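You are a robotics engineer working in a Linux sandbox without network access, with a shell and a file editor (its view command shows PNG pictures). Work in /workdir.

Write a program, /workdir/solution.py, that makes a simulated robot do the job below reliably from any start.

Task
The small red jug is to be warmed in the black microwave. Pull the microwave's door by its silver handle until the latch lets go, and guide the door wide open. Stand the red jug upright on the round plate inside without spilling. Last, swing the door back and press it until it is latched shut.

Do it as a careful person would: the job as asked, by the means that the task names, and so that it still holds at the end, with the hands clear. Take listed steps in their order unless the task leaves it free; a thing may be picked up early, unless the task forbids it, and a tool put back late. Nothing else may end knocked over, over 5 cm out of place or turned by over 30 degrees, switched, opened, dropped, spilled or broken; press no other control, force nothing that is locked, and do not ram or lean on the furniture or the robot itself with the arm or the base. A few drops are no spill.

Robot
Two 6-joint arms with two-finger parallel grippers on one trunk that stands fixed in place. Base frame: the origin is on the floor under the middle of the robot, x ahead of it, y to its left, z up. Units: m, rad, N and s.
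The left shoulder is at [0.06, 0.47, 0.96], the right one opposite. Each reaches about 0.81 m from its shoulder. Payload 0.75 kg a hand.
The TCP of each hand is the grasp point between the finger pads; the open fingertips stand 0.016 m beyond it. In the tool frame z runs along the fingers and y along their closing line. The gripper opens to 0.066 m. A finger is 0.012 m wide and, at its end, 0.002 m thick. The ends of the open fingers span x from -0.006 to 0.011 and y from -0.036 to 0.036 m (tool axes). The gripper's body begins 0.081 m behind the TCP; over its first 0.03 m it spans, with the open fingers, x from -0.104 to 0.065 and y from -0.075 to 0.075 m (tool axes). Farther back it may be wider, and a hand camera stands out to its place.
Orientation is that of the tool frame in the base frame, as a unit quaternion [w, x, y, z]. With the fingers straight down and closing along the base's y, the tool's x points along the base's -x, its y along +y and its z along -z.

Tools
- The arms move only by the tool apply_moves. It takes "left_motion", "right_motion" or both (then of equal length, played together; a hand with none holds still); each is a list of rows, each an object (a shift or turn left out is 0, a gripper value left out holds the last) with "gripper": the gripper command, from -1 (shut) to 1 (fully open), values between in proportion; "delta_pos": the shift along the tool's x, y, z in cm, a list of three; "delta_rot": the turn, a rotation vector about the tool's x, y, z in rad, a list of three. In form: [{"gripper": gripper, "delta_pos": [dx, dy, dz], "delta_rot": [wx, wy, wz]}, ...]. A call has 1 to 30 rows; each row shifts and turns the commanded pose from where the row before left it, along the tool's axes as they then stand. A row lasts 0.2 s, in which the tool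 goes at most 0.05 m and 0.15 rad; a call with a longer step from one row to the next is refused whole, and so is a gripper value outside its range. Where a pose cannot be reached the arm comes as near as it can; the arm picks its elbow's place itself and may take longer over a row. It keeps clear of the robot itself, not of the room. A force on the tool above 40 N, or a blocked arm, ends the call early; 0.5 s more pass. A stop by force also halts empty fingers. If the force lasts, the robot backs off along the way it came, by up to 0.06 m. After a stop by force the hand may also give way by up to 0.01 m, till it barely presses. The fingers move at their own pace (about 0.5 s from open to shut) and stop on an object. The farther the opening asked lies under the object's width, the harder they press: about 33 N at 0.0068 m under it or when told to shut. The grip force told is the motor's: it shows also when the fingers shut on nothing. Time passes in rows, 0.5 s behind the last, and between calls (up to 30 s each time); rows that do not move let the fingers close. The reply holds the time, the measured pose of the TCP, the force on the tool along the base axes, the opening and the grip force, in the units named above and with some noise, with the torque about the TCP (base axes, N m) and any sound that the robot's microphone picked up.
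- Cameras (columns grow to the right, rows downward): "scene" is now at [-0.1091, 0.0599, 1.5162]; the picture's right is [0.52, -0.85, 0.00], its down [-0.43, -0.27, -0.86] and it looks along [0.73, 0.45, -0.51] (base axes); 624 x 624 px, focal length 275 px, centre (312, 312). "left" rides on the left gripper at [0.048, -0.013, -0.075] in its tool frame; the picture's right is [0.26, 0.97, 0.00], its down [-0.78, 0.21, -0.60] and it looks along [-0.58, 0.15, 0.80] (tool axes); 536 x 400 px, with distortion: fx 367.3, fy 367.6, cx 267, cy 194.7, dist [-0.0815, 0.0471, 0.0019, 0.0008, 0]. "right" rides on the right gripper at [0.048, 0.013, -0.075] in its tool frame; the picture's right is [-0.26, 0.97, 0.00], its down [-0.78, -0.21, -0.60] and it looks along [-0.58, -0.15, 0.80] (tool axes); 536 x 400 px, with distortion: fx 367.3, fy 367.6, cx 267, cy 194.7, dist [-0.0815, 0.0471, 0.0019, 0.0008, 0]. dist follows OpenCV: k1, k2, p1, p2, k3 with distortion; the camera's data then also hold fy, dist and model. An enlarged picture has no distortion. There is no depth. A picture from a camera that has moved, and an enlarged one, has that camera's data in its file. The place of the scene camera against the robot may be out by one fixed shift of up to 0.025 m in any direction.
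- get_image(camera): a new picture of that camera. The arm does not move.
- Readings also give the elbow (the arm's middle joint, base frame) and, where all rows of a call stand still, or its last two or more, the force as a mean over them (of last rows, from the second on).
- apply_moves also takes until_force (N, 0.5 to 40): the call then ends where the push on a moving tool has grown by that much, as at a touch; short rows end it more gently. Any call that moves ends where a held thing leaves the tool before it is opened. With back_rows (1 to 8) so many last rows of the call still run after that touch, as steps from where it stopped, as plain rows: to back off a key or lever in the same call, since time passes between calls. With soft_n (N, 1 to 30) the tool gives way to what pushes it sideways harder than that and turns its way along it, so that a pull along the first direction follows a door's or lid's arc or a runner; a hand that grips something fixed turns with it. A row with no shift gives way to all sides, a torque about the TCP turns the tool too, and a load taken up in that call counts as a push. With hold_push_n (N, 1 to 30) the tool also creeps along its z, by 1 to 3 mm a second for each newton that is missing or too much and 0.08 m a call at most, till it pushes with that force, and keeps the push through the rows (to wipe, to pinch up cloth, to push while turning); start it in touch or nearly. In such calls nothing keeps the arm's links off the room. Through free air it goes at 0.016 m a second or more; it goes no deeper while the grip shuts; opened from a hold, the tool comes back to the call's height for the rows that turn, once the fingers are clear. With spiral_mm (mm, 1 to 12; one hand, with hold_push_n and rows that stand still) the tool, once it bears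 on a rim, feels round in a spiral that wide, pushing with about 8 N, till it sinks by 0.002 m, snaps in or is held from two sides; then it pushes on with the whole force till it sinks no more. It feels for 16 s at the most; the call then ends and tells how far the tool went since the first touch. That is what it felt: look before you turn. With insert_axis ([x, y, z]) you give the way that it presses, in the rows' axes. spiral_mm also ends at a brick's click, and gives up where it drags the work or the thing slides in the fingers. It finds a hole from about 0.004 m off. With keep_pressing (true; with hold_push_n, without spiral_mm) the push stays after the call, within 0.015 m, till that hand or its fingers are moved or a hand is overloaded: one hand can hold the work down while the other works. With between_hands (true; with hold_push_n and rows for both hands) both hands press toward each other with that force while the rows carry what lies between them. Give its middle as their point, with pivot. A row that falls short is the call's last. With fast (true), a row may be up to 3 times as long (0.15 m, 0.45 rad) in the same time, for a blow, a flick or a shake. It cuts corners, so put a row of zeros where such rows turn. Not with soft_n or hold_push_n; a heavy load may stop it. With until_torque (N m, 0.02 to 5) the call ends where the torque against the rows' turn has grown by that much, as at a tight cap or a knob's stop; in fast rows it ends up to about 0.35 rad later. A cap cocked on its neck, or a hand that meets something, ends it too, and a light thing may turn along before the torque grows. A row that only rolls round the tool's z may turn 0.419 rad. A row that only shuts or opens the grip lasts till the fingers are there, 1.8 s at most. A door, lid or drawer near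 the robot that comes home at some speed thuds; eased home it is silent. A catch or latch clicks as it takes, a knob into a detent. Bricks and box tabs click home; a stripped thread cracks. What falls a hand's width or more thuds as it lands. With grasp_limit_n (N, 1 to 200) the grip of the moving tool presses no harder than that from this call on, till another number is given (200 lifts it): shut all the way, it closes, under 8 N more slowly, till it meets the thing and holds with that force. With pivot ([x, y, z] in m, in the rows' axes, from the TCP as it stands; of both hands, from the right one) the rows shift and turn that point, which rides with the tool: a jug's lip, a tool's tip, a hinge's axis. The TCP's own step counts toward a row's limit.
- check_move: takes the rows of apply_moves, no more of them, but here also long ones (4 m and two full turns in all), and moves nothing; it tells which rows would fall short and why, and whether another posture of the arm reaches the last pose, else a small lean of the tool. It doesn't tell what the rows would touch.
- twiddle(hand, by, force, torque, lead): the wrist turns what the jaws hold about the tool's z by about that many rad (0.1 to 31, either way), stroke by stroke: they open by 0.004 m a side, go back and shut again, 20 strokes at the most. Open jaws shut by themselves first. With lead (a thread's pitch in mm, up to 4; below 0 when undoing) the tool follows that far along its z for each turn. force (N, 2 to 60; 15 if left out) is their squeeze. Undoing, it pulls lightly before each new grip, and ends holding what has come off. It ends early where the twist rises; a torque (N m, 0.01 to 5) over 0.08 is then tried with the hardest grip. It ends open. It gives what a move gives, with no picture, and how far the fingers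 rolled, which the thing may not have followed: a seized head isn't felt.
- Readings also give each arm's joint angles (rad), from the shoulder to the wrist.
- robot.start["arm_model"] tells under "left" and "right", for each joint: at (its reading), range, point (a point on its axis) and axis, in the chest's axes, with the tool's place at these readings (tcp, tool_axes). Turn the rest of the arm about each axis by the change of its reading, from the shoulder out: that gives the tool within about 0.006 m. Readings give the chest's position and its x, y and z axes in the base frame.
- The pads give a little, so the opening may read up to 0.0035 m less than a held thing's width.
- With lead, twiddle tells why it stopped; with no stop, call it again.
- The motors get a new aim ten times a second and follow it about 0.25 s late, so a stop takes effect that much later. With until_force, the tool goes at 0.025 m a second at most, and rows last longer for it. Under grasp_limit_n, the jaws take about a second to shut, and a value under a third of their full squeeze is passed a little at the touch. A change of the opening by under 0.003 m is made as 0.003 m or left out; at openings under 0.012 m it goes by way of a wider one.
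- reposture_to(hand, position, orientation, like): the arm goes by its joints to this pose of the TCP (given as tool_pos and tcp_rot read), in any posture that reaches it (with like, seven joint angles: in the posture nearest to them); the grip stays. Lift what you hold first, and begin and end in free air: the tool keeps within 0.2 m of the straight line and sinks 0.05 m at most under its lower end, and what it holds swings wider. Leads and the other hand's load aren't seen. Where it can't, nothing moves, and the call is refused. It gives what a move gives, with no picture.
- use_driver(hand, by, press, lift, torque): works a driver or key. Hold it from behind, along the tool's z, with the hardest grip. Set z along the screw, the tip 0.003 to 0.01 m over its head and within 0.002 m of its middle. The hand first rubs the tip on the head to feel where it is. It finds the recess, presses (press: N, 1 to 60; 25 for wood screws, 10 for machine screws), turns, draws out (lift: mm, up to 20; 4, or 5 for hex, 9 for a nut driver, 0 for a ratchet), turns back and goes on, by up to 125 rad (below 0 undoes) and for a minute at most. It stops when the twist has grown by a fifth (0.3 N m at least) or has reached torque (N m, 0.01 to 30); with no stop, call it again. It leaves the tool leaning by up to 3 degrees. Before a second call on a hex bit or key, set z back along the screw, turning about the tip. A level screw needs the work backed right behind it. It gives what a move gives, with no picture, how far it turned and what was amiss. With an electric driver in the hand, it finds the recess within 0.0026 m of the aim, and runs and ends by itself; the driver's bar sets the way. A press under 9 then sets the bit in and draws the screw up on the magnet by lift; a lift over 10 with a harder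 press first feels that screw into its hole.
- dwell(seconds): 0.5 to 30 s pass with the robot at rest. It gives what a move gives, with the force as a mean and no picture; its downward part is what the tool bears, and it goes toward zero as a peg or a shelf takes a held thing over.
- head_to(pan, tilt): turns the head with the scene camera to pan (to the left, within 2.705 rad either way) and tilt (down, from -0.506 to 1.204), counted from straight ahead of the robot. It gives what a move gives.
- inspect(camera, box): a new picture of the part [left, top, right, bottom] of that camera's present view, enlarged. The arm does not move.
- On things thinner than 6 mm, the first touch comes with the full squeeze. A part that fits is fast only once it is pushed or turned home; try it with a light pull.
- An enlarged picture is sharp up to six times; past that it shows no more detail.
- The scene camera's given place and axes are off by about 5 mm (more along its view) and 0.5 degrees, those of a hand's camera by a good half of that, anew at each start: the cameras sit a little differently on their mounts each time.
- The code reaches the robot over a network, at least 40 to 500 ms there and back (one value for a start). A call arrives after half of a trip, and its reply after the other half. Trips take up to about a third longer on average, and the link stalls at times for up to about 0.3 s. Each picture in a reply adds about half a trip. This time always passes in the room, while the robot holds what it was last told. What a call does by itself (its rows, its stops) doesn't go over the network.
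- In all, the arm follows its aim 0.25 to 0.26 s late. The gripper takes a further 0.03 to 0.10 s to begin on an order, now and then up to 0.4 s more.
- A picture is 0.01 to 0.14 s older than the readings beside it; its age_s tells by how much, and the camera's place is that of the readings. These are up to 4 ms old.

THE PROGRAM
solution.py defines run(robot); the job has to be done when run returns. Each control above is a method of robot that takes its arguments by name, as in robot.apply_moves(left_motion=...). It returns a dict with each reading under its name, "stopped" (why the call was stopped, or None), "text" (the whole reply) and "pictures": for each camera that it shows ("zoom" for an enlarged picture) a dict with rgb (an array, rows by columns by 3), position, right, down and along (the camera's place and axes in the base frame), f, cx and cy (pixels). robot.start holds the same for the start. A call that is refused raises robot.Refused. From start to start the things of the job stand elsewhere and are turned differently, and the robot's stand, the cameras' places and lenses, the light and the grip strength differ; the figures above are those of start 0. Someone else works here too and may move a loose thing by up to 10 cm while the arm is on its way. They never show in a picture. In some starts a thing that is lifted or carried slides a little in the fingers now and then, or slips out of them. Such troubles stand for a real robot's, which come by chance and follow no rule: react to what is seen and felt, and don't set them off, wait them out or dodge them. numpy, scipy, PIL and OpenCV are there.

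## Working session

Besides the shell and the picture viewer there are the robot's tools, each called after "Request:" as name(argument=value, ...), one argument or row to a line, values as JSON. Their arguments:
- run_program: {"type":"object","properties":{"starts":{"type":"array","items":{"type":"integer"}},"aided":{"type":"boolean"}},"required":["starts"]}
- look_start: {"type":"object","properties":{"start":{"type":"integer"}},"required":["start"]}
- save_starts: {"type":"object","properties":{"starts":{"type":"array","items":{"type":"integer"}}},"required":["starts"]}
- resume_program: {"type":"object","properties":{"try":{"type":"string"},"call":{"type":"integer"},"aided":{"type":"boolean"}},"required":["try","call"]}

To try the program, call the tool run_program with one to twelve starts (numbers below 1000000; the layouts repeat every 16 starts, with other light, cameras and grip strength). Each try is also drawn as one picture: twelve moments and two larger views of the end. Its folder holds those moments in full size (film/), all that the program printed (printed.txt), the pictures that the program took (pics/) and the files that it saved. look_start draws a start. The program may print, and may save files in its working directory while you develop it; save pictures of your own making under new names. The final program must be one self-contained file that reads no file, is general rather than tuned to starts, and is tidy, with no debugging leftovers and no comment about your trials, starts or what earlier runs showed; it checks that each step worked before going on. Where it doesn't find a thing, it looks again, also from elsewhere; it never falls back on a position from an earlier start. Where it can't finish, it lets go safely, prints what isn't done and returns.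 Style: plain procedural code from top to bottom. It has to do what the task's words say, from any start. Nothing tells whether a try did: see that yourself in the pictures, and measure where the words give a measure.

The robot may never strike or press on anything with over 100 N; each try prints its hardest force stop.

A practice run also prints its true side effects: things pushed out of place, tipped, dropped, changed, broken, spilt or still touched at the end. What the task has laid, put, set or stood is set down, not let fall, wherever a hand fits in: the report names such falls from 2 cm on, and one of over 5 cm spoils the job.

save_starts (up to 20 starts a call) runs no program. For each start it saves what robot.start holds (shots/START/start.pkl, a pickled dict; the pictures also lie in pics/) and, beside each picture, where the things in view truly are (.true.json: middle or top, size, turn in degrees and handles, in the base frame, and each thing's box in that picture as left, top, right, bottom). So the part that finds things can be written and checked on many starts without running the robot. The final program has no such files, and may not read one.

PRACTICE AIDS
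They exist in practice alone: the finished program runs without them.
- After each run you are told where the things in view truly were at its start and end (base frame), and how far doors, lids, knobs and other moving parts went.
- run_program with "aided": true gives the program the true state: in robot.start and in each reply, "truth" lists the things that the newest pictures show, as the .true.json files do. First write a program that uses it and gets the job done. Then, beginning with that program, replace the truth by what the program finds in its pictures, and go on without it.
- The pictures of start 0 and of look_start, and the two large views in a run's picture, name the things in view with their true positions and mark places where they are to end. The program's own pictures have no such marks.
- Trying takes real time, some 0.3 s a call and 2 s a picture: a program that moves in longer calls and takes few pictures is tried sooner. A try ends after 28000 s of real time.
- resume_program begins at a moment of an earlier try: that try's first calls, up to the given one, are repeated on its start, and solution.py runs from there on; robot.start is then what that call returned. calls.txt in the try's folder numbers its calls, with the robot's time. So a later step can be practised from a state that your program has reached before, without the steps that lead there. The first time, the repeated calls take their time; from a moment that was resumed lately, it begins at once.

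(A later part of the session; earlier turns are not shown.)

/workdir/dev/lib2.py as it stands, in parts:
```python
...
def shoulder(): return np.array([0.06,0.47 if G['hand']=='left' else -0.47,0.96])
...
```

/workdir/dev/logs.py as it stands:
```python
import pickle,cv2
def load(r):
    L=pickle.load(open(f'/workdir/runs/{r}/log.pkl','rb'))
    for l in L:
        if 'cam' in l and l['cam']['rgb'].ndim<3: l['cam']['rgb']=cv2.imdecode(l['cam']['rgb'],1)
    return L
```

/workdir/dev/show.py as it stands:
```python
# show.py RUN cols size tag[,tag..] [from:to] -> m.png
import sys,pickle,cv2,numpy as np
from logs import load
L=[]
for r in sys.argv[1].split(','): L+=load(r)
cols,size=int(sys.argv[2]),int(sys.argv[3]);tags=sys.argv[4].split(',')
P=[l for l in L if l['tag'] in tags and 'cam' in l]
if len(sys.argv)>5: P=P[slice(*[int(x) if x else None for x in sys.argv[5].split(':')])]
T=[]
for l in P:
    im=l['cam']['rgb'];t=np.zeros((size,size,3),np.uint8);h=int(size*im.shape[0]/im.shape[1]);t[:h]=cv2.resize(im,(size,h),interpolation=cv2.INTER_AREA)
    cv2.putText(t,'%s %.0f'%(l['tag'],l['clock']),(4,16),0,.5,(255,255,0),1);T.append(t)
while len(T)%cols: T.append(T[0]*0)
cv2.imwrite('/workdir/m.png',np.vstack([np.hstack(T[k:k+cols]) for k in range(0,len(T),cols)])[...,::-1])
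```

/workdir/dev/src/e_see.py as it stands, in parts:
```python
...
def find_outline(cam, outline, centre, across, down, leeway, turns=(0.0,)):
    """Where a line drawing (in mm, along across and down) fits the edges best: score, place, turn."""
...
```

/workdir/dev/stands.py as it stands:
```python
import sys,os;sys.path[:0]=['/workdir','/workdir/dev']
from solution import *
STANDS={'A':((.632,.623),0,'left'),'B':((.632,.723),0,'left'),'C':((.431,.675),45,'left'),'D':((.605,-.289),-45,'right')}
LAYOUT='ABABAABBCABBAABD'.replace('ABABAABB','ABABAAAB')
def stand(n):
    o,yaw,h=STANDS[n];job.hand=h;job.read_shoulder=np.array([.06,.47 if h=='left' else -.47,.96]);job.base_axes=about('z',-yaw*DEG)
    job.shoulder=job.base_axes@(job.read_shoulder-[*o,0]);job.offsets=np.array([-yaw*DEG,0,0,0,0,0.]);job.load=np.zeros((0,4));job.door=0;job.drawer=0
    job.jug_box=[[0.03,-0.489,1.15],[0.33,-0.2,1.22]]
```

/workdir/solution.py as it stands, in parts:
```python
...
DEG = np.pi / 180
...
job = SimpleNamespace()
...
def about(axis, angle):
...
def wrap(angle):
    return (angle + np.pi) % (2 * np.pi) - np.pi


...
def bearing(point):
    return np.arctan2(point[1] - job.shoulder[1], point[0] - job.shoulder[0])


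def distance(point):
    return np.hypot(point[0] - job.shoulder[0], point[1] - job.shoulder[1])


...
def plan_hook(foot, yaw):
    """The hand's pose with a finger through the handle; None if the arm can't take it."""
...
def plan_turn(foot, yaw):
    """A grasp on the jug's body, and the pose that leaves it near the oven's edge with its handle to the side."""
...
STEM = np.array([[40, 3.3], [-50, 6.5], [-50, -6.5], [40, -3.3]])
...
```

```bash
cd /workdir; cut -c1-420 runs/045_start121/trace.txt; cd dev; python3 show.py 045_start121 4 450 step,hand
```

```text
195 afresh None (0.0118, 30.1) [ 0.0014  0.0007 -0.001  -0.0046  0.0045  0.0053]
195 stroke 0.6924 0.6984 0.6584 -1 -5.965 0.04905 0
195 way [array([-0.1633, -0.0505,  1.273 ]), array([-0.1633, -0.0505,  1.221 ]), array([-0.0467, -0.0223,  1.213 ]), array([ 0.0019, -0.0106,  1.205 ])] [-0.1647 -0.0525  1.2191]
198 settle 2 2.501 [[-0.16, -0.45, 0.0, -0.04, -0.49, -0.45], [0.0, -0.57, -0.03, 0.14, 0.0, 0.0]]
200 step True (0.0118, 30.0) [-0.1343 -0.0426  1.2157] [-10.9, -1.6, -5.7] [{'name': 'spoon', 'centre': [0.584, 0.601, 1.185], 'size': [0.194, 0.039, 0.007], 'yaw': 13.0, 'tilt': 23, 'foot_top_z': [1.144, 1.226]}]
200 hand
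201 step True (0.0118, 30.0) [-0.104  -0.037   1.2142] [-11.6, -0.7, -4.8] [{'name': 'spoon', 'centre': [0.615, 0.606, 1.184], 'size': [0.194, 0.039, 0.007], 'yaw': 13.0, 'tilt': 22, 'foot_top_z': [1.144, 1.224]}]
201 hand
203 step True (0.0118, 30.0) [-0.075  -0.0311  1.2123] [-10.8, -3.9, -5.8] [{'name': 'spoon', 'centre': [0.644, 0.611, 1.183], 'size': [0.194, 0.039, 0.007], 'yaw': 13.0, 'tilt': 22, 'foot_top_z': [1.144, 1.222]}]
203 hand
204 step True (0.0118, 30.5) [-0.0468 -0.0236  1.2091] [-12.6, -4.0, -5.7] [{'name': 'spoon', 'centre': [0.672, 0.619, 1.18], 'size': [0.194, 0.039, 0.007], 'yaw': 13.0, 'tilt': 21, 'foot_top_z': [1.141, 1.219]}]
204 hand
206 step True (0.0118, 29.9) [-0.0345 -0.0192  1.2068] [-12.8, -1.2, -5.1] [{'name': 'spoon', 'centre': [0.685, 0.623, 1.178], 'size': [0.194, 0.039, 0.007], 'yaw': 13.0, 'tilt': 21, 'foot_top_z': [1.139, 1.217]}]
206 hand
207 step True (0.0118, 29.8) [-0.0224 -0.0163  1.207 ] [-14.4, -0.7, -7.9] [{'name': 'spoon', 'centre': [0.697, 0.627, 1.179], 'size': [0.194, 0.039, 0.007], 'yaw': 13.0, 'tilt': 21, 'foot_top_z': [1.141, 1.217]}]
207 hand
208 step True (0.0118, 30.1) [-0.0101 -0.0132  1.2055] [-14.9, -3.7, -7.0] [{'name': 'spoon', 'centre': [0.709, 0.63, 1.177], 'size': [0.194, 0.039, 0.007], 'yaw': 13.0, 'tilt': 21, 'foot_top_z': [1.139, 1.215]}]
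208 hand
209 step True (0.0118, 29.9) [ 0.0027 -0.0103  1.2036] [-15.2, -2.5, -7.2] [{'name': 'spoon', 'centre': [0.722, 0.632, 1.175], 'size': [0.194, 0.039, 0.007], 'yaw': 13.0, 'tilt': 21, 'foot_top_z': [1.137, 1.213]}]
209 hand
```

View /workdir/m.png

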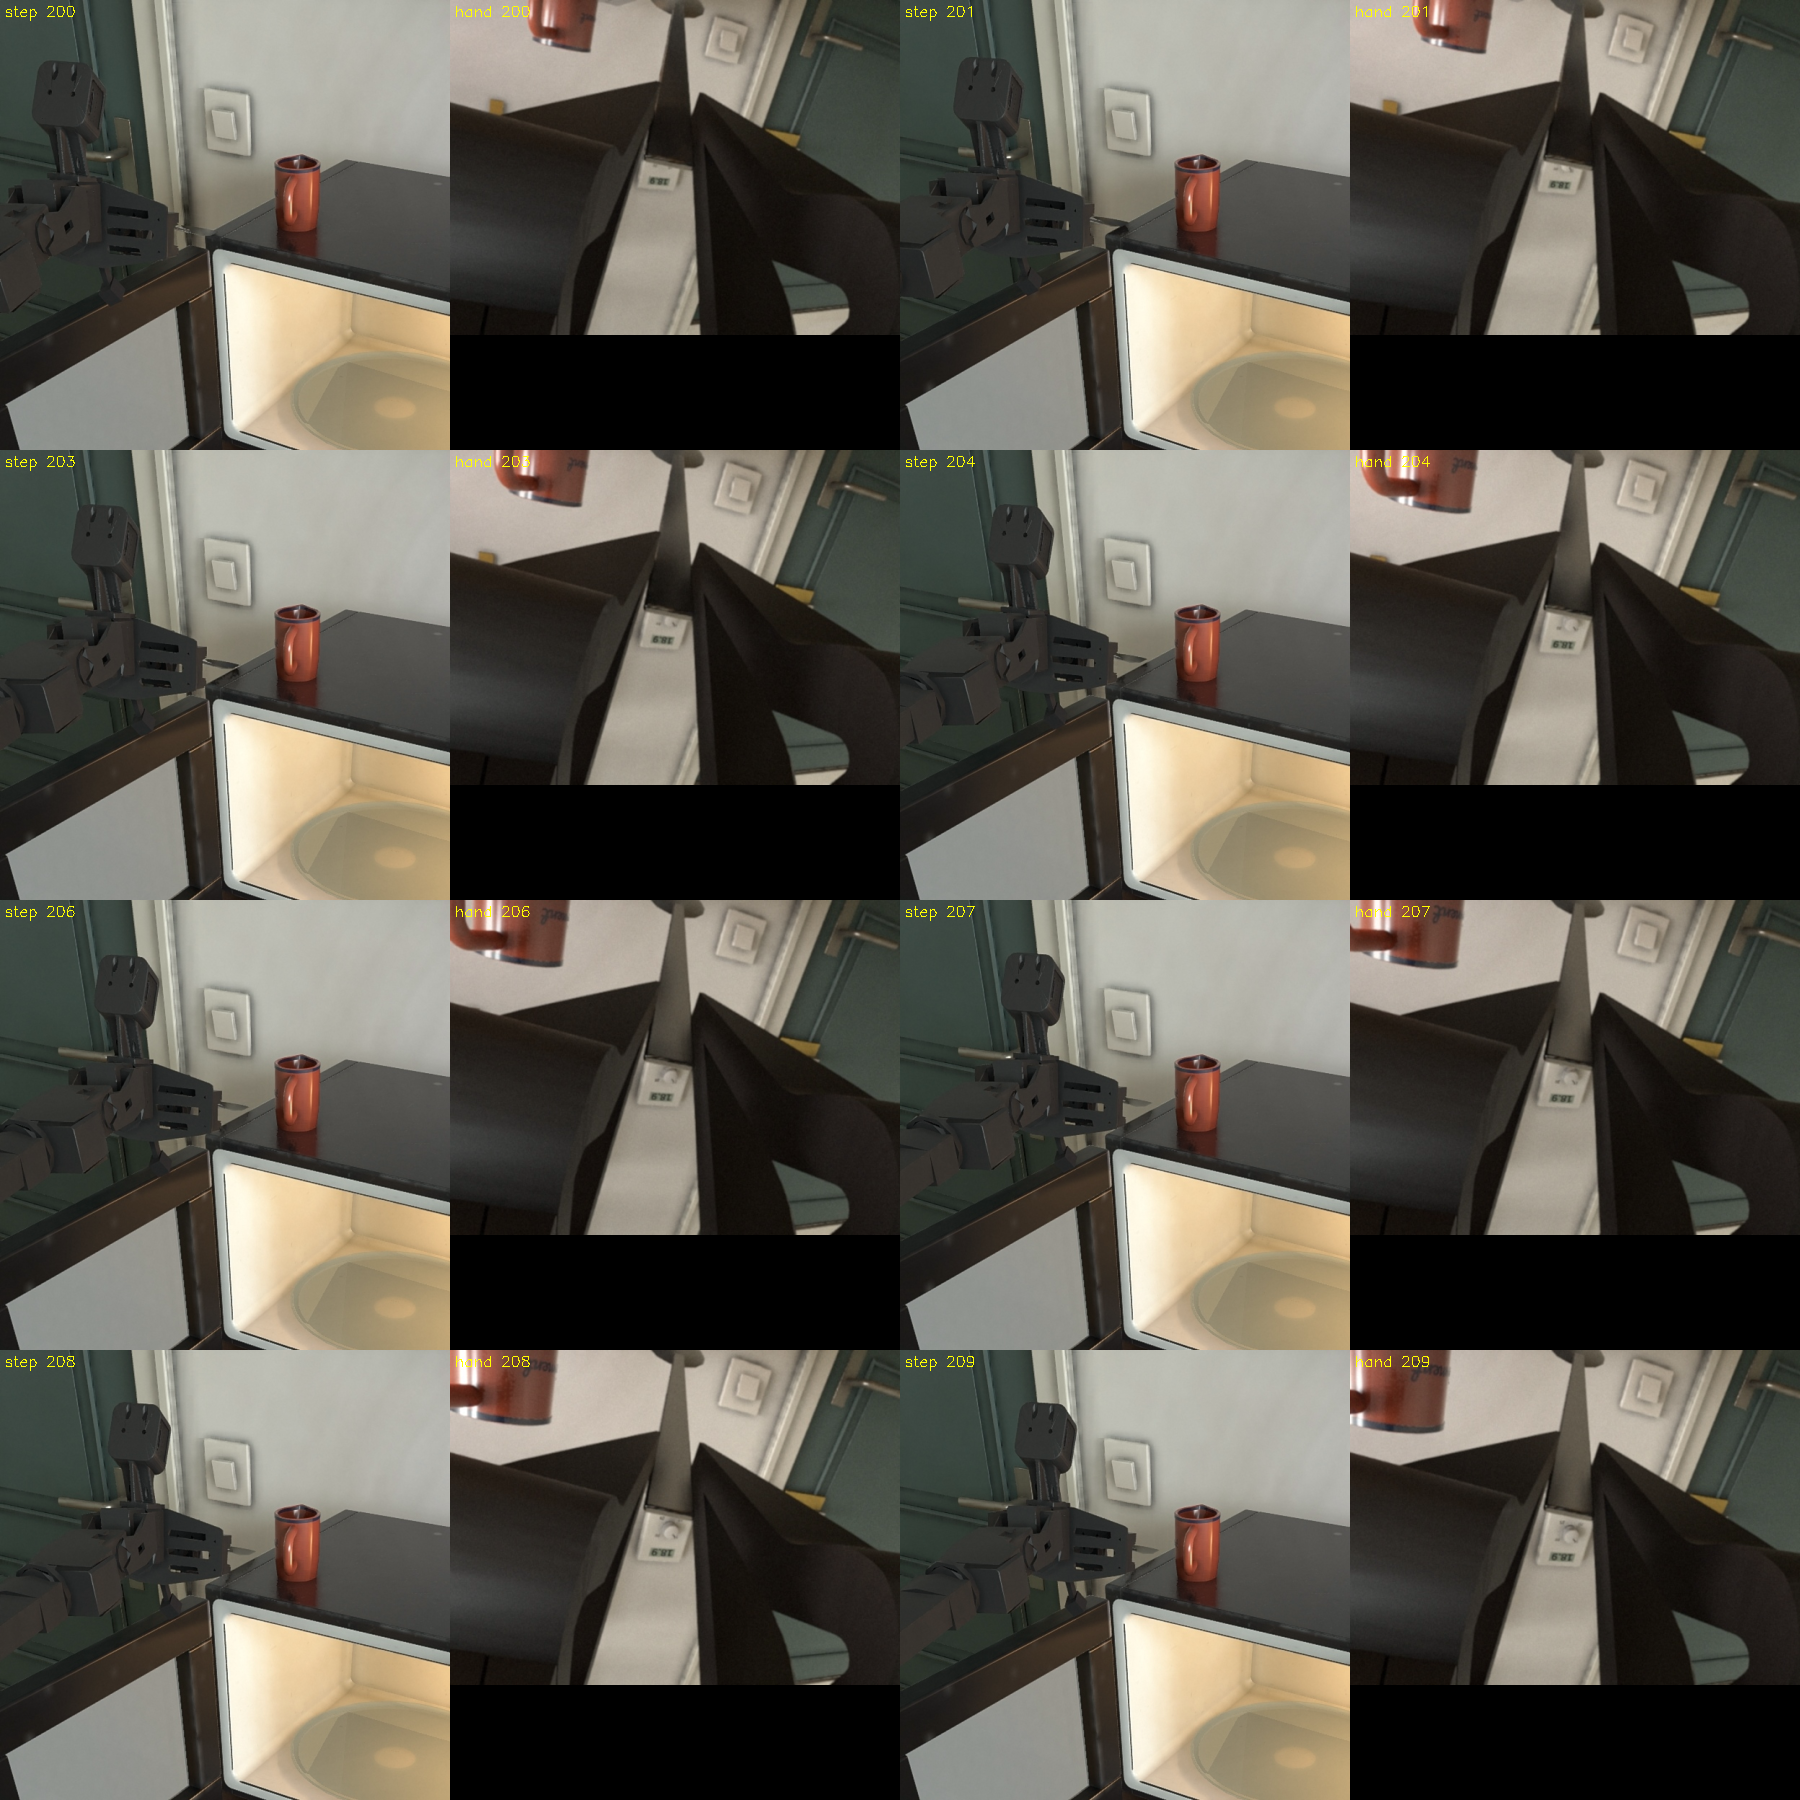

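```bash
cd /workdir; for r in $(ls -d runs/04[012]_*); do n=${r##*start}; echo "$((n%16)) $r $(grep -E '^[0-9]+ (jug|stroke|plan) ' $r/trace.txt | awk '{ if ($2=="plan") print "| P"; else print }' | sed -E 's/^[0-9]+ //; s/ 1.15 *\] True//; s/jug \[ */(/' | uniq | head -9 | tr '\n' ' ' | cut -c1-330)"; done | sort -n; cat dev/t23.py | head -40
```

```text
0 runs/040_start80 (0.1666 -0.453   | P (0.1666 -0.453   stroke 0.7943 0.8003 0.6574 1 19.82 -0.05611 0 (0.1039 -0.1812  | P (0.0715 -0.1764  | P 
0 runs/041_start96 (0.1675 -0.4525  | P (0.1675 -0.4525  stroke 0.7946 0.8006 0.6578 1 19.81 -0.05602 0 (0.0974 -0.1812  | P (0.0727 -0.1785  | P 
0 runs/042_start112 (0.1651 -0.4531  | P (0.1651 -0.4531  stroke 0.7925 0.7985 0.6585 1 19.43 -0.05617 0 (0.0975 -0.1896  | P (0.0698 -0.1832  | P 
1 runs/041_start81 (0.2085 -0.3484  | P (0.2085 -0.3484  stroke 0.7932 0.7992 0.6735 1 17.26 0.01961 0 (0.0899 -0.1331  | P (0.0714 -0.135   | P 
2 runs/040_start66 (0.1798 -0.4557  | P (0.1798 -0.4557  stroke 0.8084 0.8144 0.6572 1 21.59 -0.01565 0 (0.0954 -0.1597  | P jug None False (0.071  -0.1636  | P 
2 runs/041_start82 (0.1758 -0.4564  | P (0.1758 -0.4564  stroke 0.8057 0.8117 0.6574 1 21.23 -0.01563 0 (0.098  -0.1658  | P jug None False (0.0665 -0.1672  | P 
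3 runs/040_start67 (0.1644 -0.4427  | P (0.1644 -0.4427  stroke 0.7583 0.7643 0.6586 1 15.03 0.003893 0 (0.0983 -0.2546  | P (0.077 -0.252  1.15 ] False (0.0767 -0.2521  | P 
3 runs/042_start83 (0.1753 -0.4403  | P (0.1753 -0.4403  stroke 0.7681 0.7741 0.6598 1 16.12 0.004327 0 (0.1024 -0.2316  (0.1013 -0.2322  | P (0.071  -0.2291  | P 
4 runs/042_start84 (0.0597 -0.4488  | P (0.0618 -0.4206  1.15  ] False (0.0618 -0.4206  | P 
5 runs/040_start69 (0.2148 -0.4465  | P (0.2148 -0.4465  stroke 0.8411 0.836 0.6576 1 25.91 -0.01782 0.0111 (0.0873 -0.0958  | P jug None False (0.0698 -0.0981  | P 
5 runs/041_start85 (0.2158 -0.446   | P (0.2158 -0.446   stroke 0.8414 0.8363 0.6579 1 25.9 -0.01778 0.01111 (0.1919 -0.3087  | P 
5 runs/042_start101 (0.2158 -0.4457  | P (0.2158 -0.4457  stroke 0.8415 0.8362 0.658 1 25.89 -0.0178 0.01126 (0.0994 -0.0936  (0.0991 -0.0931  | P jug None False (0.0699 -0.0978  
6 runs/040_start70 (0.1608 -0.3659  | P (0.1608 -0.3659  stroke 0.7642 0.7702 0.6587 1 15.77 0.04754 0 (0.0999 -0.1613  | P jug None False (0.0689 -0.1637  | P 
6 runs/042_start86 (0.1584 -0.3667  | P (0.1584 -0.3667  stroke 0.7624 0.7684 0.6598 1 15.37 0.05212 0 (0.0934 -0.1678  | P jug None False (0.073  -0.1712  | P 
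7 runs/040_start71 (0.1459 -0.3462  | P (0.1459 -0.3462  stroke 0.7233 0.7293 0.6579 1 10.42 -0.05627 0 (0.0905 -0.2205  | P 
7 runs/042_start87 (0.1458 -0.3464  | P (0.1458 -0.3464  stroke 0.7236 0.7296 0.6581 1 10.41 -0.05632 0 (0.0958 -0.2192  (0.0962 -0.219   | P 
8 runs/041_start88 
9 runs/040_start73 (0.2241 -0.367   | P (0.2241 -0.367   | P (0.2241 -0.367   stroke 0.8257 0.8309 0.6852 1 22.83 0.05147 0.01795 (0.116  -0.0732  stroke 0.6928 0.6988 0.6588 -1 -5.961 0.04878 0 (0.0934 -0.141   
9 runs/041_start105 (0.2264 -0.3668  | P (0.2264 -0.3668  stroke 0.8286 0.8321 0.6916 1 22.29 0.05148 0.01962 (0.1296 -0.0748  stroke 0.7064 0.7124 0.6582 -1 -8.013 0.04904 0 (0.0935 -0.1705  | P (0.0696 -0.1698  
9 runs/041_start89 (0.2253 -0.3666  | P (0.2253 -0.3666  stroke 0.8271 0.831 0.6899 1 22.34 0.05142 0.01925 (0.1268 -0.0764  stroke 0.7037 0.7097 0.6583 -1 -7.606 0.04904 0 (0.0941 -0.1678  | P (0.0667 -0.1646  
9 runs/042_start121 (0.2223 -0.3685  | P (0.2222 -0.3685  stroke 0.8247 0.8307 0.6837 1 22.88 0.05158 0.01709 (0.1156 -0.0765  stroke 0.6924 0.6984 0.6584 -1 -5.965 0.04901 0 (0.1156 -0.0765  | P 
10 runs/041_start90 
10 runs/042_start106 (0.2005 -0.4393  | P (0.2001 -0.4394  stroke 0.7963 0.8023 0.6594 1 19.76 -0.05803 0 (0.0916 -0.1821  | P (0.0698 -0.1823  | P 
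11 runs/042_start91 (0.1679 -0.427   | P (0.1679 -0.427   stroke 0.7683 0.7743 0.6628 1 15.68 -0.03173 0 (0.0911 -0.2264  | P (0.0689 -0.2279  | P 
12 runs/040_start76 (0.2437 -0.3868  | P (0.2437 -0.3868  stroke 0.8589 0.8388 0.8304 -1 -5.363 -0.062 0.0261 (0.2163 -0.4406  stroke 0.8494 0.8387 0.685 1 27.07 0.06499 0.0384 (0.2611 -0.1974  | P 
12 runs/040_start92 (0.2416 -0.3871  | P (0.2428 -0.3869  | P 
12 runs/041_start108 (0.2389 -0.3878  | P (0.2389 -0.3878  stroke 0.8549 0.8398 0.8242 -1 -5.411 -0.0621 0.02104 (0.1993 -0.437   stroke 0.8326 0.8354 0.6661 1 26.81 0.05485 0.02144 (0.0901 -0.0843  | P jug None False 
12 runs/041_start124 (0.2442 -0.3864  | P (0.2442 -0.3864  stroke 0.8586 0.8396 0.8296 -1 -5.369 -0.06201 0.02504 (0.2442 -0.3864  stroke 0.8586 0.8396 0.8296 -1 -5.369 -0.06201 0.02504 (0.2442 -0.3864  stroke 0.8586 0.8396 0.8296 -1 -5.369 -0.06201 0.02504 (0.2442 -0.3864  
12 runs/042_start140 (0.2411 -0.387   | P (0.2411 -0.387   stroke 0.8567 0.8396 0.8269 -1 -5.39 -0.06204 0.0231 (0.2023 -0.4371  stroke 0.8354 0.836 0.6641 1 27.52 0.05477 0.02369 (0.0835 -0.0763  | P jug None False 
13 runs/040_start77 (0.085  -0.3993  | P (0.0708 -0.3944  | P (0.0702 -0.3939  | P (0.0703 -0.3942  | P (0.0647 -0.3925  
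13 runs/042_start93 (0.0831 -0.4003  | P (0.0727 -0.395   | P (0.0712 -0.3933  | P (0.071  -0.3925  | P (0.0738 -0.392   
14 runs/040_start78 (0.2206 -0.4444  | P (0.2206 -0.4444  stroke 0.8136 0.8196 0.6596 1 21.87 -0.05812 0 (0.0863 -0.1615  | P (0.0718 -0.1642  | P 
14 runs/041_start94 (0.2252 -0.4431  | P (0.2252 -0.4431  stroke 0.8167 0.8227 0.6599 1 22.21 -0.05803 0 (0.0916 -0.1504  | P jug None False (0.0673 -0.1614  | P 
15 runs/040_start79 (0.1078 -0.3774  | P 
15 runs/041_start95 (0.1052 -0.3775  | P 
15 runs/042_start111 (0.107  -0.3773  | P 
# offline dry run of everything after the door is open; prints clearances along all paths:  t23.py A x y yaw
from stands import *
import solution as S, mock, pickle, time, inspect
np.set_printoptions(precision=3,suppress=True,linewidth=200)
n=sys.argv[1];stand(n);job.trim=np.zeros((2,6));job.spoon_home=None
job.robot=mock.Mock(S);job.heard=''
job.q=solve(in_plane(job.shoulder+.4*heading(bearing(HANDLE)-.1)+.35*Z,30*DEG));job.robot.q[job.hand]=job.q-job.offsets;job.robot.pose[job.hand]=pose_of(job.q-job.offsets,job.read_shoulder);job.reply=job.robot.reply()
S.trace=lambda tag,*a,**k:print('  ',tag,*[x for x in a]) if tag in('stroke','plan','FAILED','no line') else None
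S.start_afresh();job.swing=S.plan_swing();job.door=job.swing[0]
S.record=S.snapshot=lambda *a:None
S.friction_lead=lambda q:0
S.hand_picture=lambda:{"rgb":0};job.lens={};S.oven_zoom=lambda *a:None
S.find_pull=lambda:np.array([-0.084-(0 if job.drawer<.01 else job.drawer),-0.233,0.745])
S.find_outline=lambda cam,o,c,*a:(1,c+([0,.02,0] if c[2]<.8 else 0),0)
S.touch_down=lambda pose,a:S.glide(pose)
S.holds=lambda *a:a[0]>0;S.jug_likeness=lambda *a:1;S.jug_ahead=lambda f,l:(None,f)
foot=[np.array([float(sys.argv[2]),float(sys.argv[3]),1.15])];YAW=float(sys.argv[4])*DEG
def fj():
    job.jug_box=[foot[0]-[.07,.07,0],foot[0]+[.07,.07,.065]];return None,foot[0]
S.find_jug=fj;S.handle_scores=lambda c,f,y:.5*np.cos(y-YAW)
old=S.follow
def follow(path,pace=.03,opening=None,**k):
    st=[f for f in inspect.stack()[1:] if f.function not in('glide','travel','carry','reach','<genexpr>','<lambda>')][0]
    d=job.drawer;job.drawer=-1 if pose_of(path[-1])[0][2]<.84 or pose_of(path[0])[0][2]<.84 else d
    c=[clearance(q,.02) for q in path];job.drawer=d;P=np.array(path)
    if len(path)>2: print('%-12s n=%3d clear %.3f (%.2f) wrist %5.2f..%5.2f roll %.2f span %.3f end'%(st.function,len(path),min(c),np.argmin(c)/len(c),P[:,4].min(),P[:,4].max(),abs(P[:,3]).max(),max(span(pose_of(q)) for q in path)),pose_of(path[-1])[0])
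    if st.function=='rake_jug' and 'way_back' in st.code_context[0]: foot[0]=np.array([.09,-.2,1.15])
    if st.function in('shut_door','shut_drawer'): job.heard='click'
    return old(path,pace,opening,**k)
S.follow=follow
S.finish();S.withdraw();print(job.robot.t,job.robot.calls)
```

```bash
cd /workdir/dev; cat src/e_see.py; cat logs.py stands.py; cat > t50.py <<'E'
from stands import *
import solution as S, glob, pickle
from logs import load
np.set_printoptions(precision=2,suppress=True,linewidth=200)
for r in sorted(glob.glob('/workdir/runs/04[12]_*')):
    try: L=load(r.split('/')[-1])
    except Exception as e: continue
    for k,l in enumerate(L):
        if l['tag'] in('armed','lane','swept') and l.get('truth'):
            sp=[t for t in l['truth'] if 'spoon' in t['name'] and t['centre'][2]>.85]
            out=''
            if l['tag']=='armed' and 'cam' in l:
                sc=[S.find_outline(l['cam'],STEM,0.005*Z+0.032*along,along,Y,(12,6),np.arange(-4,5)*DEG)[0] for along in (about('y',d*DEG)[:,2] for d in range(-4,21,4))]
                out=np.array(sc)
            print(r[-12:],l['tag'],l['clock'],[(t.get('tilt'),t.get('foot_top_z')) for t in sp],out)
E
python3 t50.py
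```

```text
# ---------------------------------------------------------------- pictures

def project(cam, points):
    d = np.asarray(points, float) - cam['position']
    depth = np.maximum(d @ cam['along'], 1e-3)
    x, y = d @ cam['right'] / depth, d @ cam['down'] / depth
    if 'dist' in cam:
        k1, k2, p1, p2, _ = cam['dist']
        r2 = np.minimum(x * x + y * y, 2.0)
        gain = 1 + k1 * r2 + k2 * r2 * r2
        x, y = (x * gain + 2 * p1 * x * y + p2 * (r2 + 2 * x * x),
                y * gain + 2 * p2 * x * y + p1 * (r2 + 2 * y * y))
    return np.stack([cam['cx'] + cam['f'] * x, cam['cy'] + cam.get('fy', cam['f']) * y], -1)


def point_at(cam, pixel, height):
    ray = cam['along'] + ((pixel[0] - cam['cx']) * cam['right'] + (pixel[1] - cam['cy']) * cam['down']) / cam['f']
    return cam['position'] + ray * (height - cam['position'][2]) / ray[2]


def carried(cam, shift, turn):
    axes = {key: turn @ cam[key] for key in ('right', 'down', 'along')}
    return {**cam, **axes, 'position': turn @ cam['position'] + shift}


def nudged(cam, change):
    turn = Rotation.from_rotvec(change[3:]).as_matrix()
    return carried(cam, cam['position'] - turn @ cam['position'] + change[:3], turn)


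def relative(cam, pose):
    return carried(cam, -pose[0] @ pose[1], pose[1].T)


def frame_between(cam, same):
    """The shift and turn that carry a camera to where the other one is."""
    turn = sum(np.outer(same[key], cam[key]) for key in ('right', 'down', 'along'))
    return same['position'] - turn @ cam['position'], turn


def hand_picture():
    """A picture of the hand's camera, with the joint readings it was taken at and its true place."""
    cam = job.robot.get_image(camera=job.hand)['pictures'][job.hand]
    q = joints_for(frame_between(job.mount, cam), read_joints(), job.read_shoulder, True)
    return {**cam, 'q': q, **carried(job.lens, *pose_of(q + job.offsets)), 'rgb': cam['rgb']}


def scene_zoom(cam, point, half):
    """The scene camera's enlarged picture round a point, which is given in cam's frame."""
    u, v = np.clip(project(cam, point), half, np.array(cam['rgb'].shape[1::-1]) - half).astype(int).tolist()
    return job.robot.inspect(camera='scene', box=[u - half, v - half, u + half, v + half])['pictures']['zoom']


def oven_zoom(point, half):
    return carried(scene_zoom(job.scene, point, half), *job.scene_frame)


def flat_view(cam, centre, across, down, half_size):
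    """The picture of a plane, one pixel for each step across and down. Also, what of it is in view."""
    a, b = np.meshgrid(*(np.arange(-half, half + 1) for half in half_size))
    pixels = (project(cam, centre + a[..., None] * across + b[..., None] * down) - 0.5).astype(np.float32)
    inside = np.all((pixels > 0) & (pixels < np.array(cam['rgb'].shape[1::-1]) - 1), axis=2)
    return cv2.remap(cam['rgb'], pixels, None, cv2.INTER_LINEAR, None, cv2.BORDER_REPLICATE), inside


def peak(score):
    """The best score, and its place from the middle to a fraction of a pixel."""
    row, col = np.unravel_index(np.argmax(score), score.shape)
    if not (0 < row < score.shape[0] - 1 and 0 < col < score.shape[1] - 1):
        return -1.0, np.zeros(2)
    near = np.array([score[row, col - 1:col + 2], score[row - 1:row + 2, col]])
    fraction = 0.5 * (near[:, 0] - near[:, 2]) / np.minimum(near @ [1, -2, 1], -1e-9)
    return score[row, col], fraction + [col - score.shape[1] // 2, row - score.shape[0] // 2]


def edge_directions(picture):
    smooth = cv2.GaussianBlur(picture.astype(np.float32), (0, 0), 1.0)
    gx, gy = (np.atleast_3d(cv2.Sobel(smooth, -1, *order)) / 8 for order in ((1, 0), (0, 1)))
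    strength = (gx * gx + gy * gy).mean(2, keepdims=True)
    return np.dstack([(gx * gx - gy * gy).mean(2), (2 * gx * gy).mean(2)]) / (strength + 4)


def find_outline(cam, outline, centre, across, down, leeway, turns=(0.0,)):
    """Where a line drawing (in mm, along across and down) fits the edges best: score, place, turn."""
    half = np.abs(outline).max(0).astype(int) * 2 + 4
    stencil = np.zeros((*(2 * half[::-1] + 1), 2), np.float32)
    for start, end in zip(2 * outline + half, 2 * outline[1:] + half):
        angle = 2 * np.arctan2(*(end - start)[::-1])
        cv2.line(stencil, np.rint(start).astype(int), np.rint(end).astype(int), (-np.cos(angle), -np.sin(angle)))
    length = np.linalg.norm(stencil, axis=2).sum()
    stencil, found = cv2.GaussianBlur(stencil, (0, 0), 1.0), []
    for turn in turns:
        steps = 0.0005 * about('z', -turn)[:2, :2] @ [across, down]
        picture, inside = flat_view(cam, centre, *steps, half + 2 * np.array(leeway))
        score, at = peak(cv2.matchTemplate(edge_directions(picture) * inside[..., None], stencil, cv2.TM_CCORR))
        found.append((score / length, centre + at @ steps, turn))
    return max(found, key=lambda fit: fit[0])
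import pickle,cv2
def load(r):
    L=pickle.load(open(f'/workdir/runs/{r}/log.pkl','rb'))
    for l in L:
        if 'cam' in l and l['cam']['rgb'].ndim<3: l['cam']['rgb']=cv2.imdecode(l['cam']['rgb'],1)
    return L
import sys,os;sys.path[:0]=['/workdir','/workdir/dev']
from solution import *
STANDS={'A':((.632,.623),0,'left'),'B':((.632,.723),0,'left'),'C':((.431,.675),45,'left'),'D':((.605,-.289),-45,'right')}
LAYOUT='ABABAABBCABBAABD'.replace('ABABAABB','ABABAAAB')
def stand(n):
    o,yaw,h=STANDS[n];job.hand=h;job.read_shoulder=np.array([.06,.47 if h=='left' else -.47,.96]);job.base_axes=about('z',-yaw*DEG)
    job.shoulder=job.base_axes@(job.read_shoulder-[*o,0]);job.offsets=np.array([-yaw*DEG,0,0,0,0,0.]);job.load=np.zeros((0,4));job.door=0;job.drawer=0
    job.jug_box=[[0.03,-0.489,1.15],[0.33,-0.2,1.22]]
041_start105 armed 156.5 [(57, [0.895, 1.061])] [0.59 0.63 0.74 0.81 0.77 0.65 0.52]
041_start105 lane 173.0 [(17, [1.155, 1.217])] 
041_start105 swept 189.7 [(16, [1.154, 1.215])] 
041_start105 armed 200.4 [(54, [0.903, 1.065])] [0.61 0.63 0.76 0.77 0.66 0.55 0.25]
041_start105 lane 215.2 [(18, [1.145, 1.213])] 
041_start105 swept 223.4 [(17, [1.149, 1.214])] 
041_start105 armed 232.9 [(55, [0.896, 1.06])] [0.57 0.64 0.77 0.8  0.71 0.59 0.43]
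041_start108 armed 150.5 [(57, [0.892, 1.058])] [ 0.6   0.62  0.73  0.78  0.75  0.64 -0.  ]
041_start108 lane 174.9 [(16, [1.156, 1.218])] 
041_start108 swept 180.6 [(16, [1.149, 1.211])] 
041_start108 armed 193.9 [(57, [0.892, 1.059])] [0.57 0.6  0.71 0.78 0.77 0.65 0.4 ]
041_start108 lane 213.1 [(18, [1.148, 1.215])] 
041_start108 swept 232.1 [(15, [1.15, 1.206])] 
041_start108 armed 241.6 [(58, [0.884, 1.051])] [0.59 0.61 0.7  0.77 0.77 0.65 0.59]
041_start124 armed 139.4 [(55, [0.898, 1.062])] [ 0.63  0.66  0.78  0.81  0.71  0.54 -0.  ]
041_start124 armed 149.1 [(55, [0.897, 1.06])] [ 0.63  0.67  0.77  0.81  0.71  0.53 -0.  ]
041_start124 armed 161.9 [(54, [0.901, 1.062])] [ 0.63  0.64  0.76  0.79  0.69  0.31 -0.  ]
041_start124 armed 172.7 [(55, [0.898, 1.061])] [ 0.63  0.65  0.77  0.8   0.72  0.53 -0.  ]
041_start124 armed 183.4 [(55, [0.898, 1.061])] [ 0.63  0.65  0.76  0.79  0.72  0.52 -0.  ]
041_start124 armed 265.1 [(58, [0.893, 1.061])] [0.6  0.63 0.76 0.81 0.8  0.67 0.48]
041_start124 armed 279.1 [(57, [0.893, 1.061])] [0.6  0.63 0.73 0.79 0.78 0.66 0.47]
041_start124 armed 289.1 [(58, [0.891, 1.06])] [0.59 0.63 0.73 0.79 0.79 0.67 0.56]
041_start124 armed 298.9 [(59, [0.888, 1.058])] [0.6  0.63 0.74 0.81 0.82 0.7  0.52]
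041_start124 armed 308.7 [(58, [0.891, 1.06])] [ 0.6   0.63  0.72  0.79  0.8   0.69 -0.  ]
041_start124 armed 393.0 [(54, [0.897, 1.058])] [ 0.66  0.75  0.83  0.8   0.63 -0.   -0.  ]
041_start124 armed 408.0 [(53, [0.903, 1.063])] [ 0.64  0.7   0.79  0.76  0.57  0.28 -0.  ]
041_start124 armed 419.6 [(53, [0.904, 1.065])] [ 0.64  0.7   0.8   0.77  0.63  0.29 -0.  ]
041_start124 armed 431.4 [(53, [0.898, 1.058])] [0.65 0.7  0.79 0.78 0.65 0.31 0.4 ]
041_start124 armed 442.8 [(54, [0.906, 1.067])] [ 0.63  0.68  0.79  0.78  0.65  0.29 -0.  ]
041_start124 armed 528.4 [(52, [0.906, 1.063])] [0.67 0.75 0.75 0.66 0.35 0.31 0.29]
041_start124 armed 539.8 [(52, [0.91, 1.067])] [ 0.68  0.75  0.75  0.66  0.33  0.29 -0.  ]
041_start124 armed 549.8 [(52, [0.904, 1.062])] [ 0.69  0.78  0.78  0.68  0.36 -0.    0.29]
041_start124 armed 561.2 [(52, [0.908, 1.065])] [ 0.68  0.76  0.76  0.66  0.35 -0.    0.29]
041_start124 armed 571.2 [(52, [0.906, 1.064])] [0.68 0.75 0.76 0.67 0.36 0.32 0.3 ]
041_start124 armed 654.3 [(57, [0.892, 1.059])] [0.62 0.66 0.77 0.82 0.78 0.65 0.52]
041_start124 armed 666.6 [(57, [0.894, 1.06])] [0.61 0.64 0.74 0.8  0.78 0.64 0.52]
041_start124 armed 676.7 [(57, [0.894, 1.061])] [0.59 0.62 0.72 0.79 0.77 0.64 0.52]
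041_start124 armed 688.4 [(57, [0.892, 1.059])] [0.6  0.63 0.73 0.81 0.79 0.66 0.54]
041_start124 armed 700.1 [(57, [0.895, 1.062])] [0.59 0.61 0.71 0.79 0.77 0.65 0.52]
041_start124 armed 788.5 [(57, [0.893, 1.061])] [0.58 0.6  0.67 0.8  0.83 0.71 0.55]
041_start124 armed 800.6 [(57, [0.898, 1.066])] [0.55 0.59 0.64 0.77 0.8  0.7  0.53]
041_start124 armed 811.6 [(57, [0.898, 1.066])] [0.55 0.6  0.64 0.77 0.8  0.71 0.53]
041_start124 armed 821.9 [(58, [0.892, 1.061])] [0.56 0.59 0.64 0.77 0.81 0.72 0.55]
041_start124 armed 832.3 [(58, [0.894, 1.062])] [0.57 0.6  0.65 0.78 0.82 0.74 0.58]
041_start124 lane 849.9 [(17, [1.145, 1.209])] 
041_start124 swept 855.5 [(16, [1.147, 1.207])] 
041_start124 armed 946.3 [(58, [0.894, 1.063])] [0.56 0.6  0.66 0.78 0.81 0.74 0.62]
041_start124 lane 966.7 [(22, [1.12, 1.198])] 
041_start124 swept 985.4 [(15, [1.15, 1.207])] 
041_start124 armed 994.8 [(54, [0.894, 1.054])] [ 0.65  0.7   0.79  0.8   0.68  0.54 -0.  ]
/041_start81 armed 172.6 [(56, [0.895, 1.062])] [0.65 0.64 0.7  0.8  0.74 0.59 0.44]
/041_start81 lane 187.9 [(19, [1.144, 1.215])] 
/041_start81 swept 201.2 [(19, [1.145, 1.214])] 
/041_start81 armed 211.7 [(56, [0.897, 1.061])] [0.62 0.64 0.71 0.77 0.72 0.56 0.44]
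/041_start82 armed 178.1 [(57, [0.891, 1.058])] [0.56 0.58 0.7  0.82 0.84 0.74 0.61]
/041_start82 lane 200.1 [(20, [1.139, 1.213])] 
/041_start82 swept 216.1 [(15, [1.152, 1.211])] 
/041_start82 armed 226.1 [(52, [0.907, 1.064])] [0.6  0.66 0.78 0.79 0.62 0.52 0.2 ]
/041_start85 armed 253.1 [(57, [0.895, 1.063])] [0.66 0.68 0.76 0.79 0.73 0.61 0.48]
/041_start85 lane 268.4 [(18, [1.157, 1.224])] 
/041_start85 swept 277.1 [(20, [1.145, 1.219])] 
/041_start85 armed 286.9 [] [ 0.13  0.04  0.07  0.07  0.01 -0.   -0.  ]
/041_start89 armed 141.6 [(54, [0.903, 1.066])] [ 0.62  0.68  0.77  0.78  0.62  0.28 -0.  ]
/041_start89 lane 157.3 [(14, [1.162, 1.216])] 
/041_start89 swept 173.4 [(17, [1.145, 1.208])] 
/041_start89 armed 182.8 [(55, [0.898, 1.062])] [ 0.64  0.69  0.77  0.78  0.68  0.3  -0.  ]
/041_start89 lane 194.7 [(18, [1.146, 1.214])] 
/041_start89 swept 203.1 [(18, [1.145, 1.212])] 
/041_start89 armed 212.2 [(56, [0.901, 1.065])] [0.61 0.65 0.76 0.78 0.73 0.64 0.49]
/041_start94 armed 154.2 [(55, [0.899, 1.062])] [ 0.62  0.65  0.77  0.79  0.71  0.54 -0.  ]
/041_start94 lane 168.8 [(19, [1.144, 1.214])] 
/041_start94 swept 187.7 [(14, [1.157, 1.21])] 
/041_start94 armed 197.2 [(52, [0.899, 1.055])] [0.68 0.78 0.79 0.66 0.27 0.23 0.19]
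/041_start96 armed 172.5 [(57, [0.896, 1.064])] [0.58 0.61 0.7  0.79 0.8  0.69 0.64]
/041_start96 lane 189.8 [(21, [1.139, 1.214])] 
/041_start96 swept 203.5 [(18, [1.145, 1.212])] 
/041_start96 armed 212.9 [(55, [0.902, 1.065])] [0.59 0.61 0.74 0.79 0.73 0.62 0.47]
042_start101 armed 141.3 [(54, [0.895, 1.056])] [ 0.65  0.74  0.8   0.78  0.64  0.3  -0.  ]
042_start101 lane 155.9 [(13, [1.164, 1.216])] 
042_start101 swept 172.6 [(10, [1.173, 1.213])] 
042_start101 armed 181.3 [(49, [0.913, 1.064])] [ 0.69  0.75  0.71  0.57  0.42 -0.   -0.  ]
042_start106 armed 178.5 [(55, [0.901, 1.063])] [0.54 0.6  0.74 0.82 0.77 0.6  0.45]
042_start106 lane 195.7 [(18, [1.144, 1.212])] 
042_start106 swept 210.5 [(14, [1.154, 1.21])] 
042_start106 armed 220.6 [(51, [0.906, 1.062])] [ 0.62  0.71  0.8   0.74  0.56 -0.   -0.  ]
042_start112 armed 169.8 [(58, [0.889, 1.058])] [0.52 0.58 0.64 0.75 0.78 0.66 0.63]
042_start112 lane 182.8 [(22, [1.135, 1.215])] 
042_start112 swept 197.0 [(18, [1.145, 1.212])] 
042_start112 armed 206.7 [(66, [0.883, 1.063])] [0.52 0.54 0.56 0.59 0.64 0.73 0.78]
042_start121 armed 149.8 [(57, [0.896, 1.063])] [0.63 0.66 0.76 0.79 0.72 0.59 0.3 ]
042_start121 lane 161.9 [(20, [1.145, 1.217])] 
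042_start121 swept 178.3 [(18, [1.145, 1.211])] 
042_start121 armed 188.7 [(61, [0.885, 1.058])] [0.59 0.61 0.67 0.78 0.83 0.79 0.63]
042_start121 armed 206.1 [(62, [1.094, 1.268])] [ 0.15  0.06  0.04  0.04 -0.   -0.   -0.  ]
042_start140 armed 192.9 [(52, [0.9, 1.057])] [ 0.64  0.7   0.79  0.69  0.3   0.22 -0.  ]
042_start140 lane 207.7 [(17, [1.155, 1.22])] 
042_start140 swept 212.9 [(17, [1.149, 1.212])] 
042_start140 armed 225.6 [(63, [0.881, 1.057])] [0.54 0.54 0.6  0.69 0.79 0.82 0.74]
042_start140 lane 241.5 [(17, [1.154, 1.218])] 
042_start140 swept 260.4 [(14, [1.155, 1.209])] 
042_start140 armed 269.9 [(56, [0.89, 1.055])] [0.62 0.63 0.73 0.8  0.72 0.58 0.49]
/042_start83 armed 152.3 [(54, [0.895, 1.056])] [0.65 0.73 0.79 0.76 0.63 0.46 0.21]
/042_start83 lane 167.7 [(17, [1.152, 1.215])] 
/042_start83 swept 179.6 [(18, [1.145, 1.213])] 
/042_start83 armed 189.1 [(57, [0.894, 1.061])] [0.61 0.63 0.75 0.8  0.78 0.65 0.46]
/042_start86 armed 152.0 [(56, [0.898, 1.064])] [0.62 0.67 0.77 0.8  0.73 0.54 0.33]
/042_start86 lane 163.1 [(20, [1.145, 1.216])] 
/042_start86 swept 175.1 [(18, [1.148, 1.215])] 
/042_start86 armed 184.2 [(56, [0.897, 1.062])] [0.66 0.65 0.77 0.8  0.71 0.36 0.34]
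/042_start87 armed 174.3 [(56, [0.895, 1.06])] [0.55 0.58 0.69 0.79 0.79 0.65 0.6 ]
/042_start87 lane 191.1 [(19, [1.145, 1.215])] 
/042_start87 swept 200.8 [(14, [1.158, 1.212])] 
/042_start87 armed 211.0 [(51, [0.902, 1.058])] [ 0.6   0.68  0.78  0.72  0.58  0.46 -0.  ]
/042_start91 armed 163.6 [(57, [0.894, 1.06])] [0.56 0.61 0.73 0.8  0.78 0.64 0.53]
/042_start91 lane 179.3 [(20, [1.143, 1.216])] 
/042_start91 swept 190.5 [(16, [1.152, 1.212])] 
/042_start91 armed 199.9 [(53, [0.904, 1.062])] [ 0.63  0.69  0.77  0.75  0.6   0.48 -0.  ]
```

```bash
cd /workdir/dev; cat > t51.py <<'E'
from stands import *
import solution as S, glob, pickle
from logs import load
np.set_printoptions(precision=2,suppress=True,linewidth=200)
D=np.arange(-4,21,2);R=[]
for r in sorted(glob.glob('/workdir/runs/04[12]_*')):
    try: L=load(r.split('/')[-1])
    except Exception as e: continue
    A=[l for l in L if l['tag']=='armed' and 'cam' in l and l.get('truth')][:3]
    for l in A:
        sp=[t for t in l['truth'] if 'spoon' in t['name'] and .85<t['centre'][2]<1.05]
        if not sp: continue
        sc=np.array([S.find_outline(l['cam'],STEM,0.005*Z+0.032*along,along,Y,(12,6),np.arange(-4,5)*DEG)[0] for along in (about('y',d*DEG)[:,2] for d in D)])
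        w=np.maximum(sc-sc.max()+.05,0)
        R.append((sp[0]['tilt']-50,D[sc.argmax()],w@D/w.sum()))
R=np.array(R);print(R[np.argsort(R[:,0])].T)
for k in(1,2):
    p=np.polyfit(R[:,k],R[:,0],1);e=np.polyval(p,R[:,k])-R[:,0];print(p,e.std(),e.min(),e.max())
E
python3 t51.py
cat > t52.py <<'E'
# where is the jug graspable, for all yaws
from stands import *
import solution as S
from multiprocessing import Pool
def f(a):
    n,x,y=a;stand(n);job.door=92*DEG;job.drawer=.24
    foot=np.array([x,y,1.15]);job.jug_box=[foot-[.07,.07,0],foot+[.07,.07,.065]]
    ok=sum(1 for yaw in np.arange(0,360,30)*DEG if plan_hook(foot,yaw) or plan_turn(foot,yaw))
    return ok,distance(foot)
xs=np.arange(.08,.141,.01);ys=[-.06,-.08,-.1,-.15,-.25,-.35,-.45]
with Pool(8) as p:
  for n in 'AB':
    r=p.map(f,[(n,x,y) for y in ys for x in xs])
    print(n,xs)
    for k,y in enumerate(ys): print(y,' '.join('%2d(%.3f)'%t for t in r[k*len(xs):(k+1)*len(xs)]))
E
nproc; time python3 t52.py; grep -n 'job.door' src/g_door.py
```

```text
[[-1.    1.    1.    2.    2.    2.    3.    4.    4.    4.    4.    4.    5.    5.    5.    5.    5.    5.    5.    6.    6.    6.    6.    6.    6.    6.    7.    7.    7.    7.    7.    7.
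   7.    7.    7.    8.    8.   11.   13.   16.  ]
 [-2.    6.    6.    6.    2.    4.    6.    6.    4.    4.    6.    8.    6.    8.    8.   10.    6.    8.    6.    8.    6.    8.   10.    8.    8.   10.   12.    8.    8.    8.   10.   10.
  10.    8.    8.   10.   10.   12.   14.   20.  ]
 [-0.01  5.13  4.28  6.22  2.22  3.85  5.02  6.43  4.79  4.58  7.19  5.6   6.1   7.31  8.88  7.99  7.04  6.97  7.12  8.4   7.34  7.43  8.57  8.85  7.11  9.84  9.94  7.19  8.9   8.7   9.26 10.4
   8.69  7.52  9.05  9.88 10.65 12.31 15.3  18.9 ]]
[ 0.79 -0.57] 1.3799765433207938 -2.4797687861271633 3.1849710982658976
[ 0.9  -1.36] 0.974157347176019 -1.8751140527079215 2.2715358294166648
2
A [0.08 0.09 0.1  0.11 0.12 0.13 0.14]
-0.06 12(0.659) 12(0.669) 12(0.678) 12(0.688) 11(0.698) 10(0.708)  6(0.718)
-0.08 12(0.656) 12(0.666) 12(0.676) 12(0.686) 11(0.696) 10(0.706)  6(0.716)
-0.1 12(0.654) 12(0.664) 12(0.674) 12(0.684) 11(0.694) 11(0.704)  7(0.714)
-0.15 12(0.652) 12(0.662) 12(0.672) 12(0.682) 12(0.692) 10(0.702)  7(0.712)
-0.25 12(0.659) 12(0.669) 12(0.679) 11(0.689) 11(0.699) 10(0.709)  6(0.719)
-0.35 12(0.681) 12(0.691) 12(0.700) 10(0.710)  6(0.719)  0(0.729)  0(0.739)
-0.45  6(0.716)  0(0.726)  0(0.735)  0(0.744)  0(0.753)  0(0.762)  0(0.771)
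B [0.08 0.09 0.1  0.11 0.12 0.13 0.14]
-0.06 12(0.680) 12(0.690) 12(0.699) 10(0.709)  6(0.718)  0(0.728)  0(0.738)
-0.08 12(0.675) 12(0.684) 12(0.694) 10(0.704)  6(0.713)  6(0.723)  0(0.733)
-0.1 12(0.670) 12(0.679) 12(0.689) 11(0.699) 10(0.709)  6(0.718)  0(0.728)
-0.15 12(0.660) 12(0.670) 12(0.680) 11(0.690) 11(0.700) 10(0.710)  6(0.719)
-0.25 12(0.652) 12(0.662) 12(0.672) 12(0.682) 12(0.692) 10(0.702)  7(0.712)
-0.35 12(0.659) 12(0.669) 12(0.679) 11(0.689) 11(0.699) 10(0.709)  6(0.719)
-0.45 12(0.681) 12(0.691) 12(0.700) 10(0.710)  6(0.719)  0(0.729)  0(0.739)
45:    pose = handle_pose(job.door)
48:    trace('handle', job.door / DEG, width(), true_pose()[0] - pose[0])
54:        job.door = max(door_angle(), 0.0)
70:            if job.door < 3 * DEG:
71:                glide(*door_arc(job.door, 10 * DEG), pace=pace)
77:        if job.door > job.swing[0] - 5 * DEG:
87:            glide(*door_arc(job.door, 7 * DEG), pace=0.018)
95:        if 'click' in job.heard and job.door < 2 * DEG:
real	1m8.096s
user	2m13.412s
sys	0m0.175s
```

```bash
cd /workdir/dev; cat > t53.py <<'E'
from stands import *
import solution as S
from multiprocessing import Pool
def f(a):
    n,d,y=a;stand(n);job.door=92*DEG;job.drawer=.24
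    x=job.shoulder[0]+np.sqrt(d*d-(y-job.shoulder[1])**2)
    foot=np.array([x,y,1.15]);job.jug_box=[foot-[.07,.07,0],foot+[.07,.07,.065]]
    return a,round(x,3),[int(round(wrap(yaw*DEG-bearing(foot))/DEG)) for yaw in np.arange(0,360,4) if not(plan_hook(foot,yaw*DEG) or plan_turn(foot,yaw*DEG))]
with Pool(2) as p:
    for r in p.map(f,[('A',d,y) for y in(-.07,-.16,-.3) for d in(.67,.676,.682,.689)]): print(r)
E
time python3 t53.py
```

```text
(('A', 0.67, -0.07), np.float64(0.093), [])
(('A', 0.676, -0.07), np.float64(0.099), [])
(('A', 0.682, -0.07), np.float64(0.105), [])
(('A', 0.689, -0.07), np.float64(0.112), [129, -127])
(('A', 0.67, -0.16), np.float64(0.098), [])
(('A', 0.676, -0.16), np.float64(0.104), [])
(('A', 0.682, -0.16), np.float64(0.11), [])
(('A', 0.689, -0.16), np.float64(0.117), [129, -127])
(('A', 0.67, -0.3), np.float64(0.082), [])
(('A', 0.676, -0.3), np.float64(0.088), [])
(('A', 0.682, -0.3), np.float64(0.094), [])
(('A', 0.689, -0.3), np.float64(0.101), [128, -128])
real	1m0.422s
user	1m55.029s
sys	0m0.076s
```

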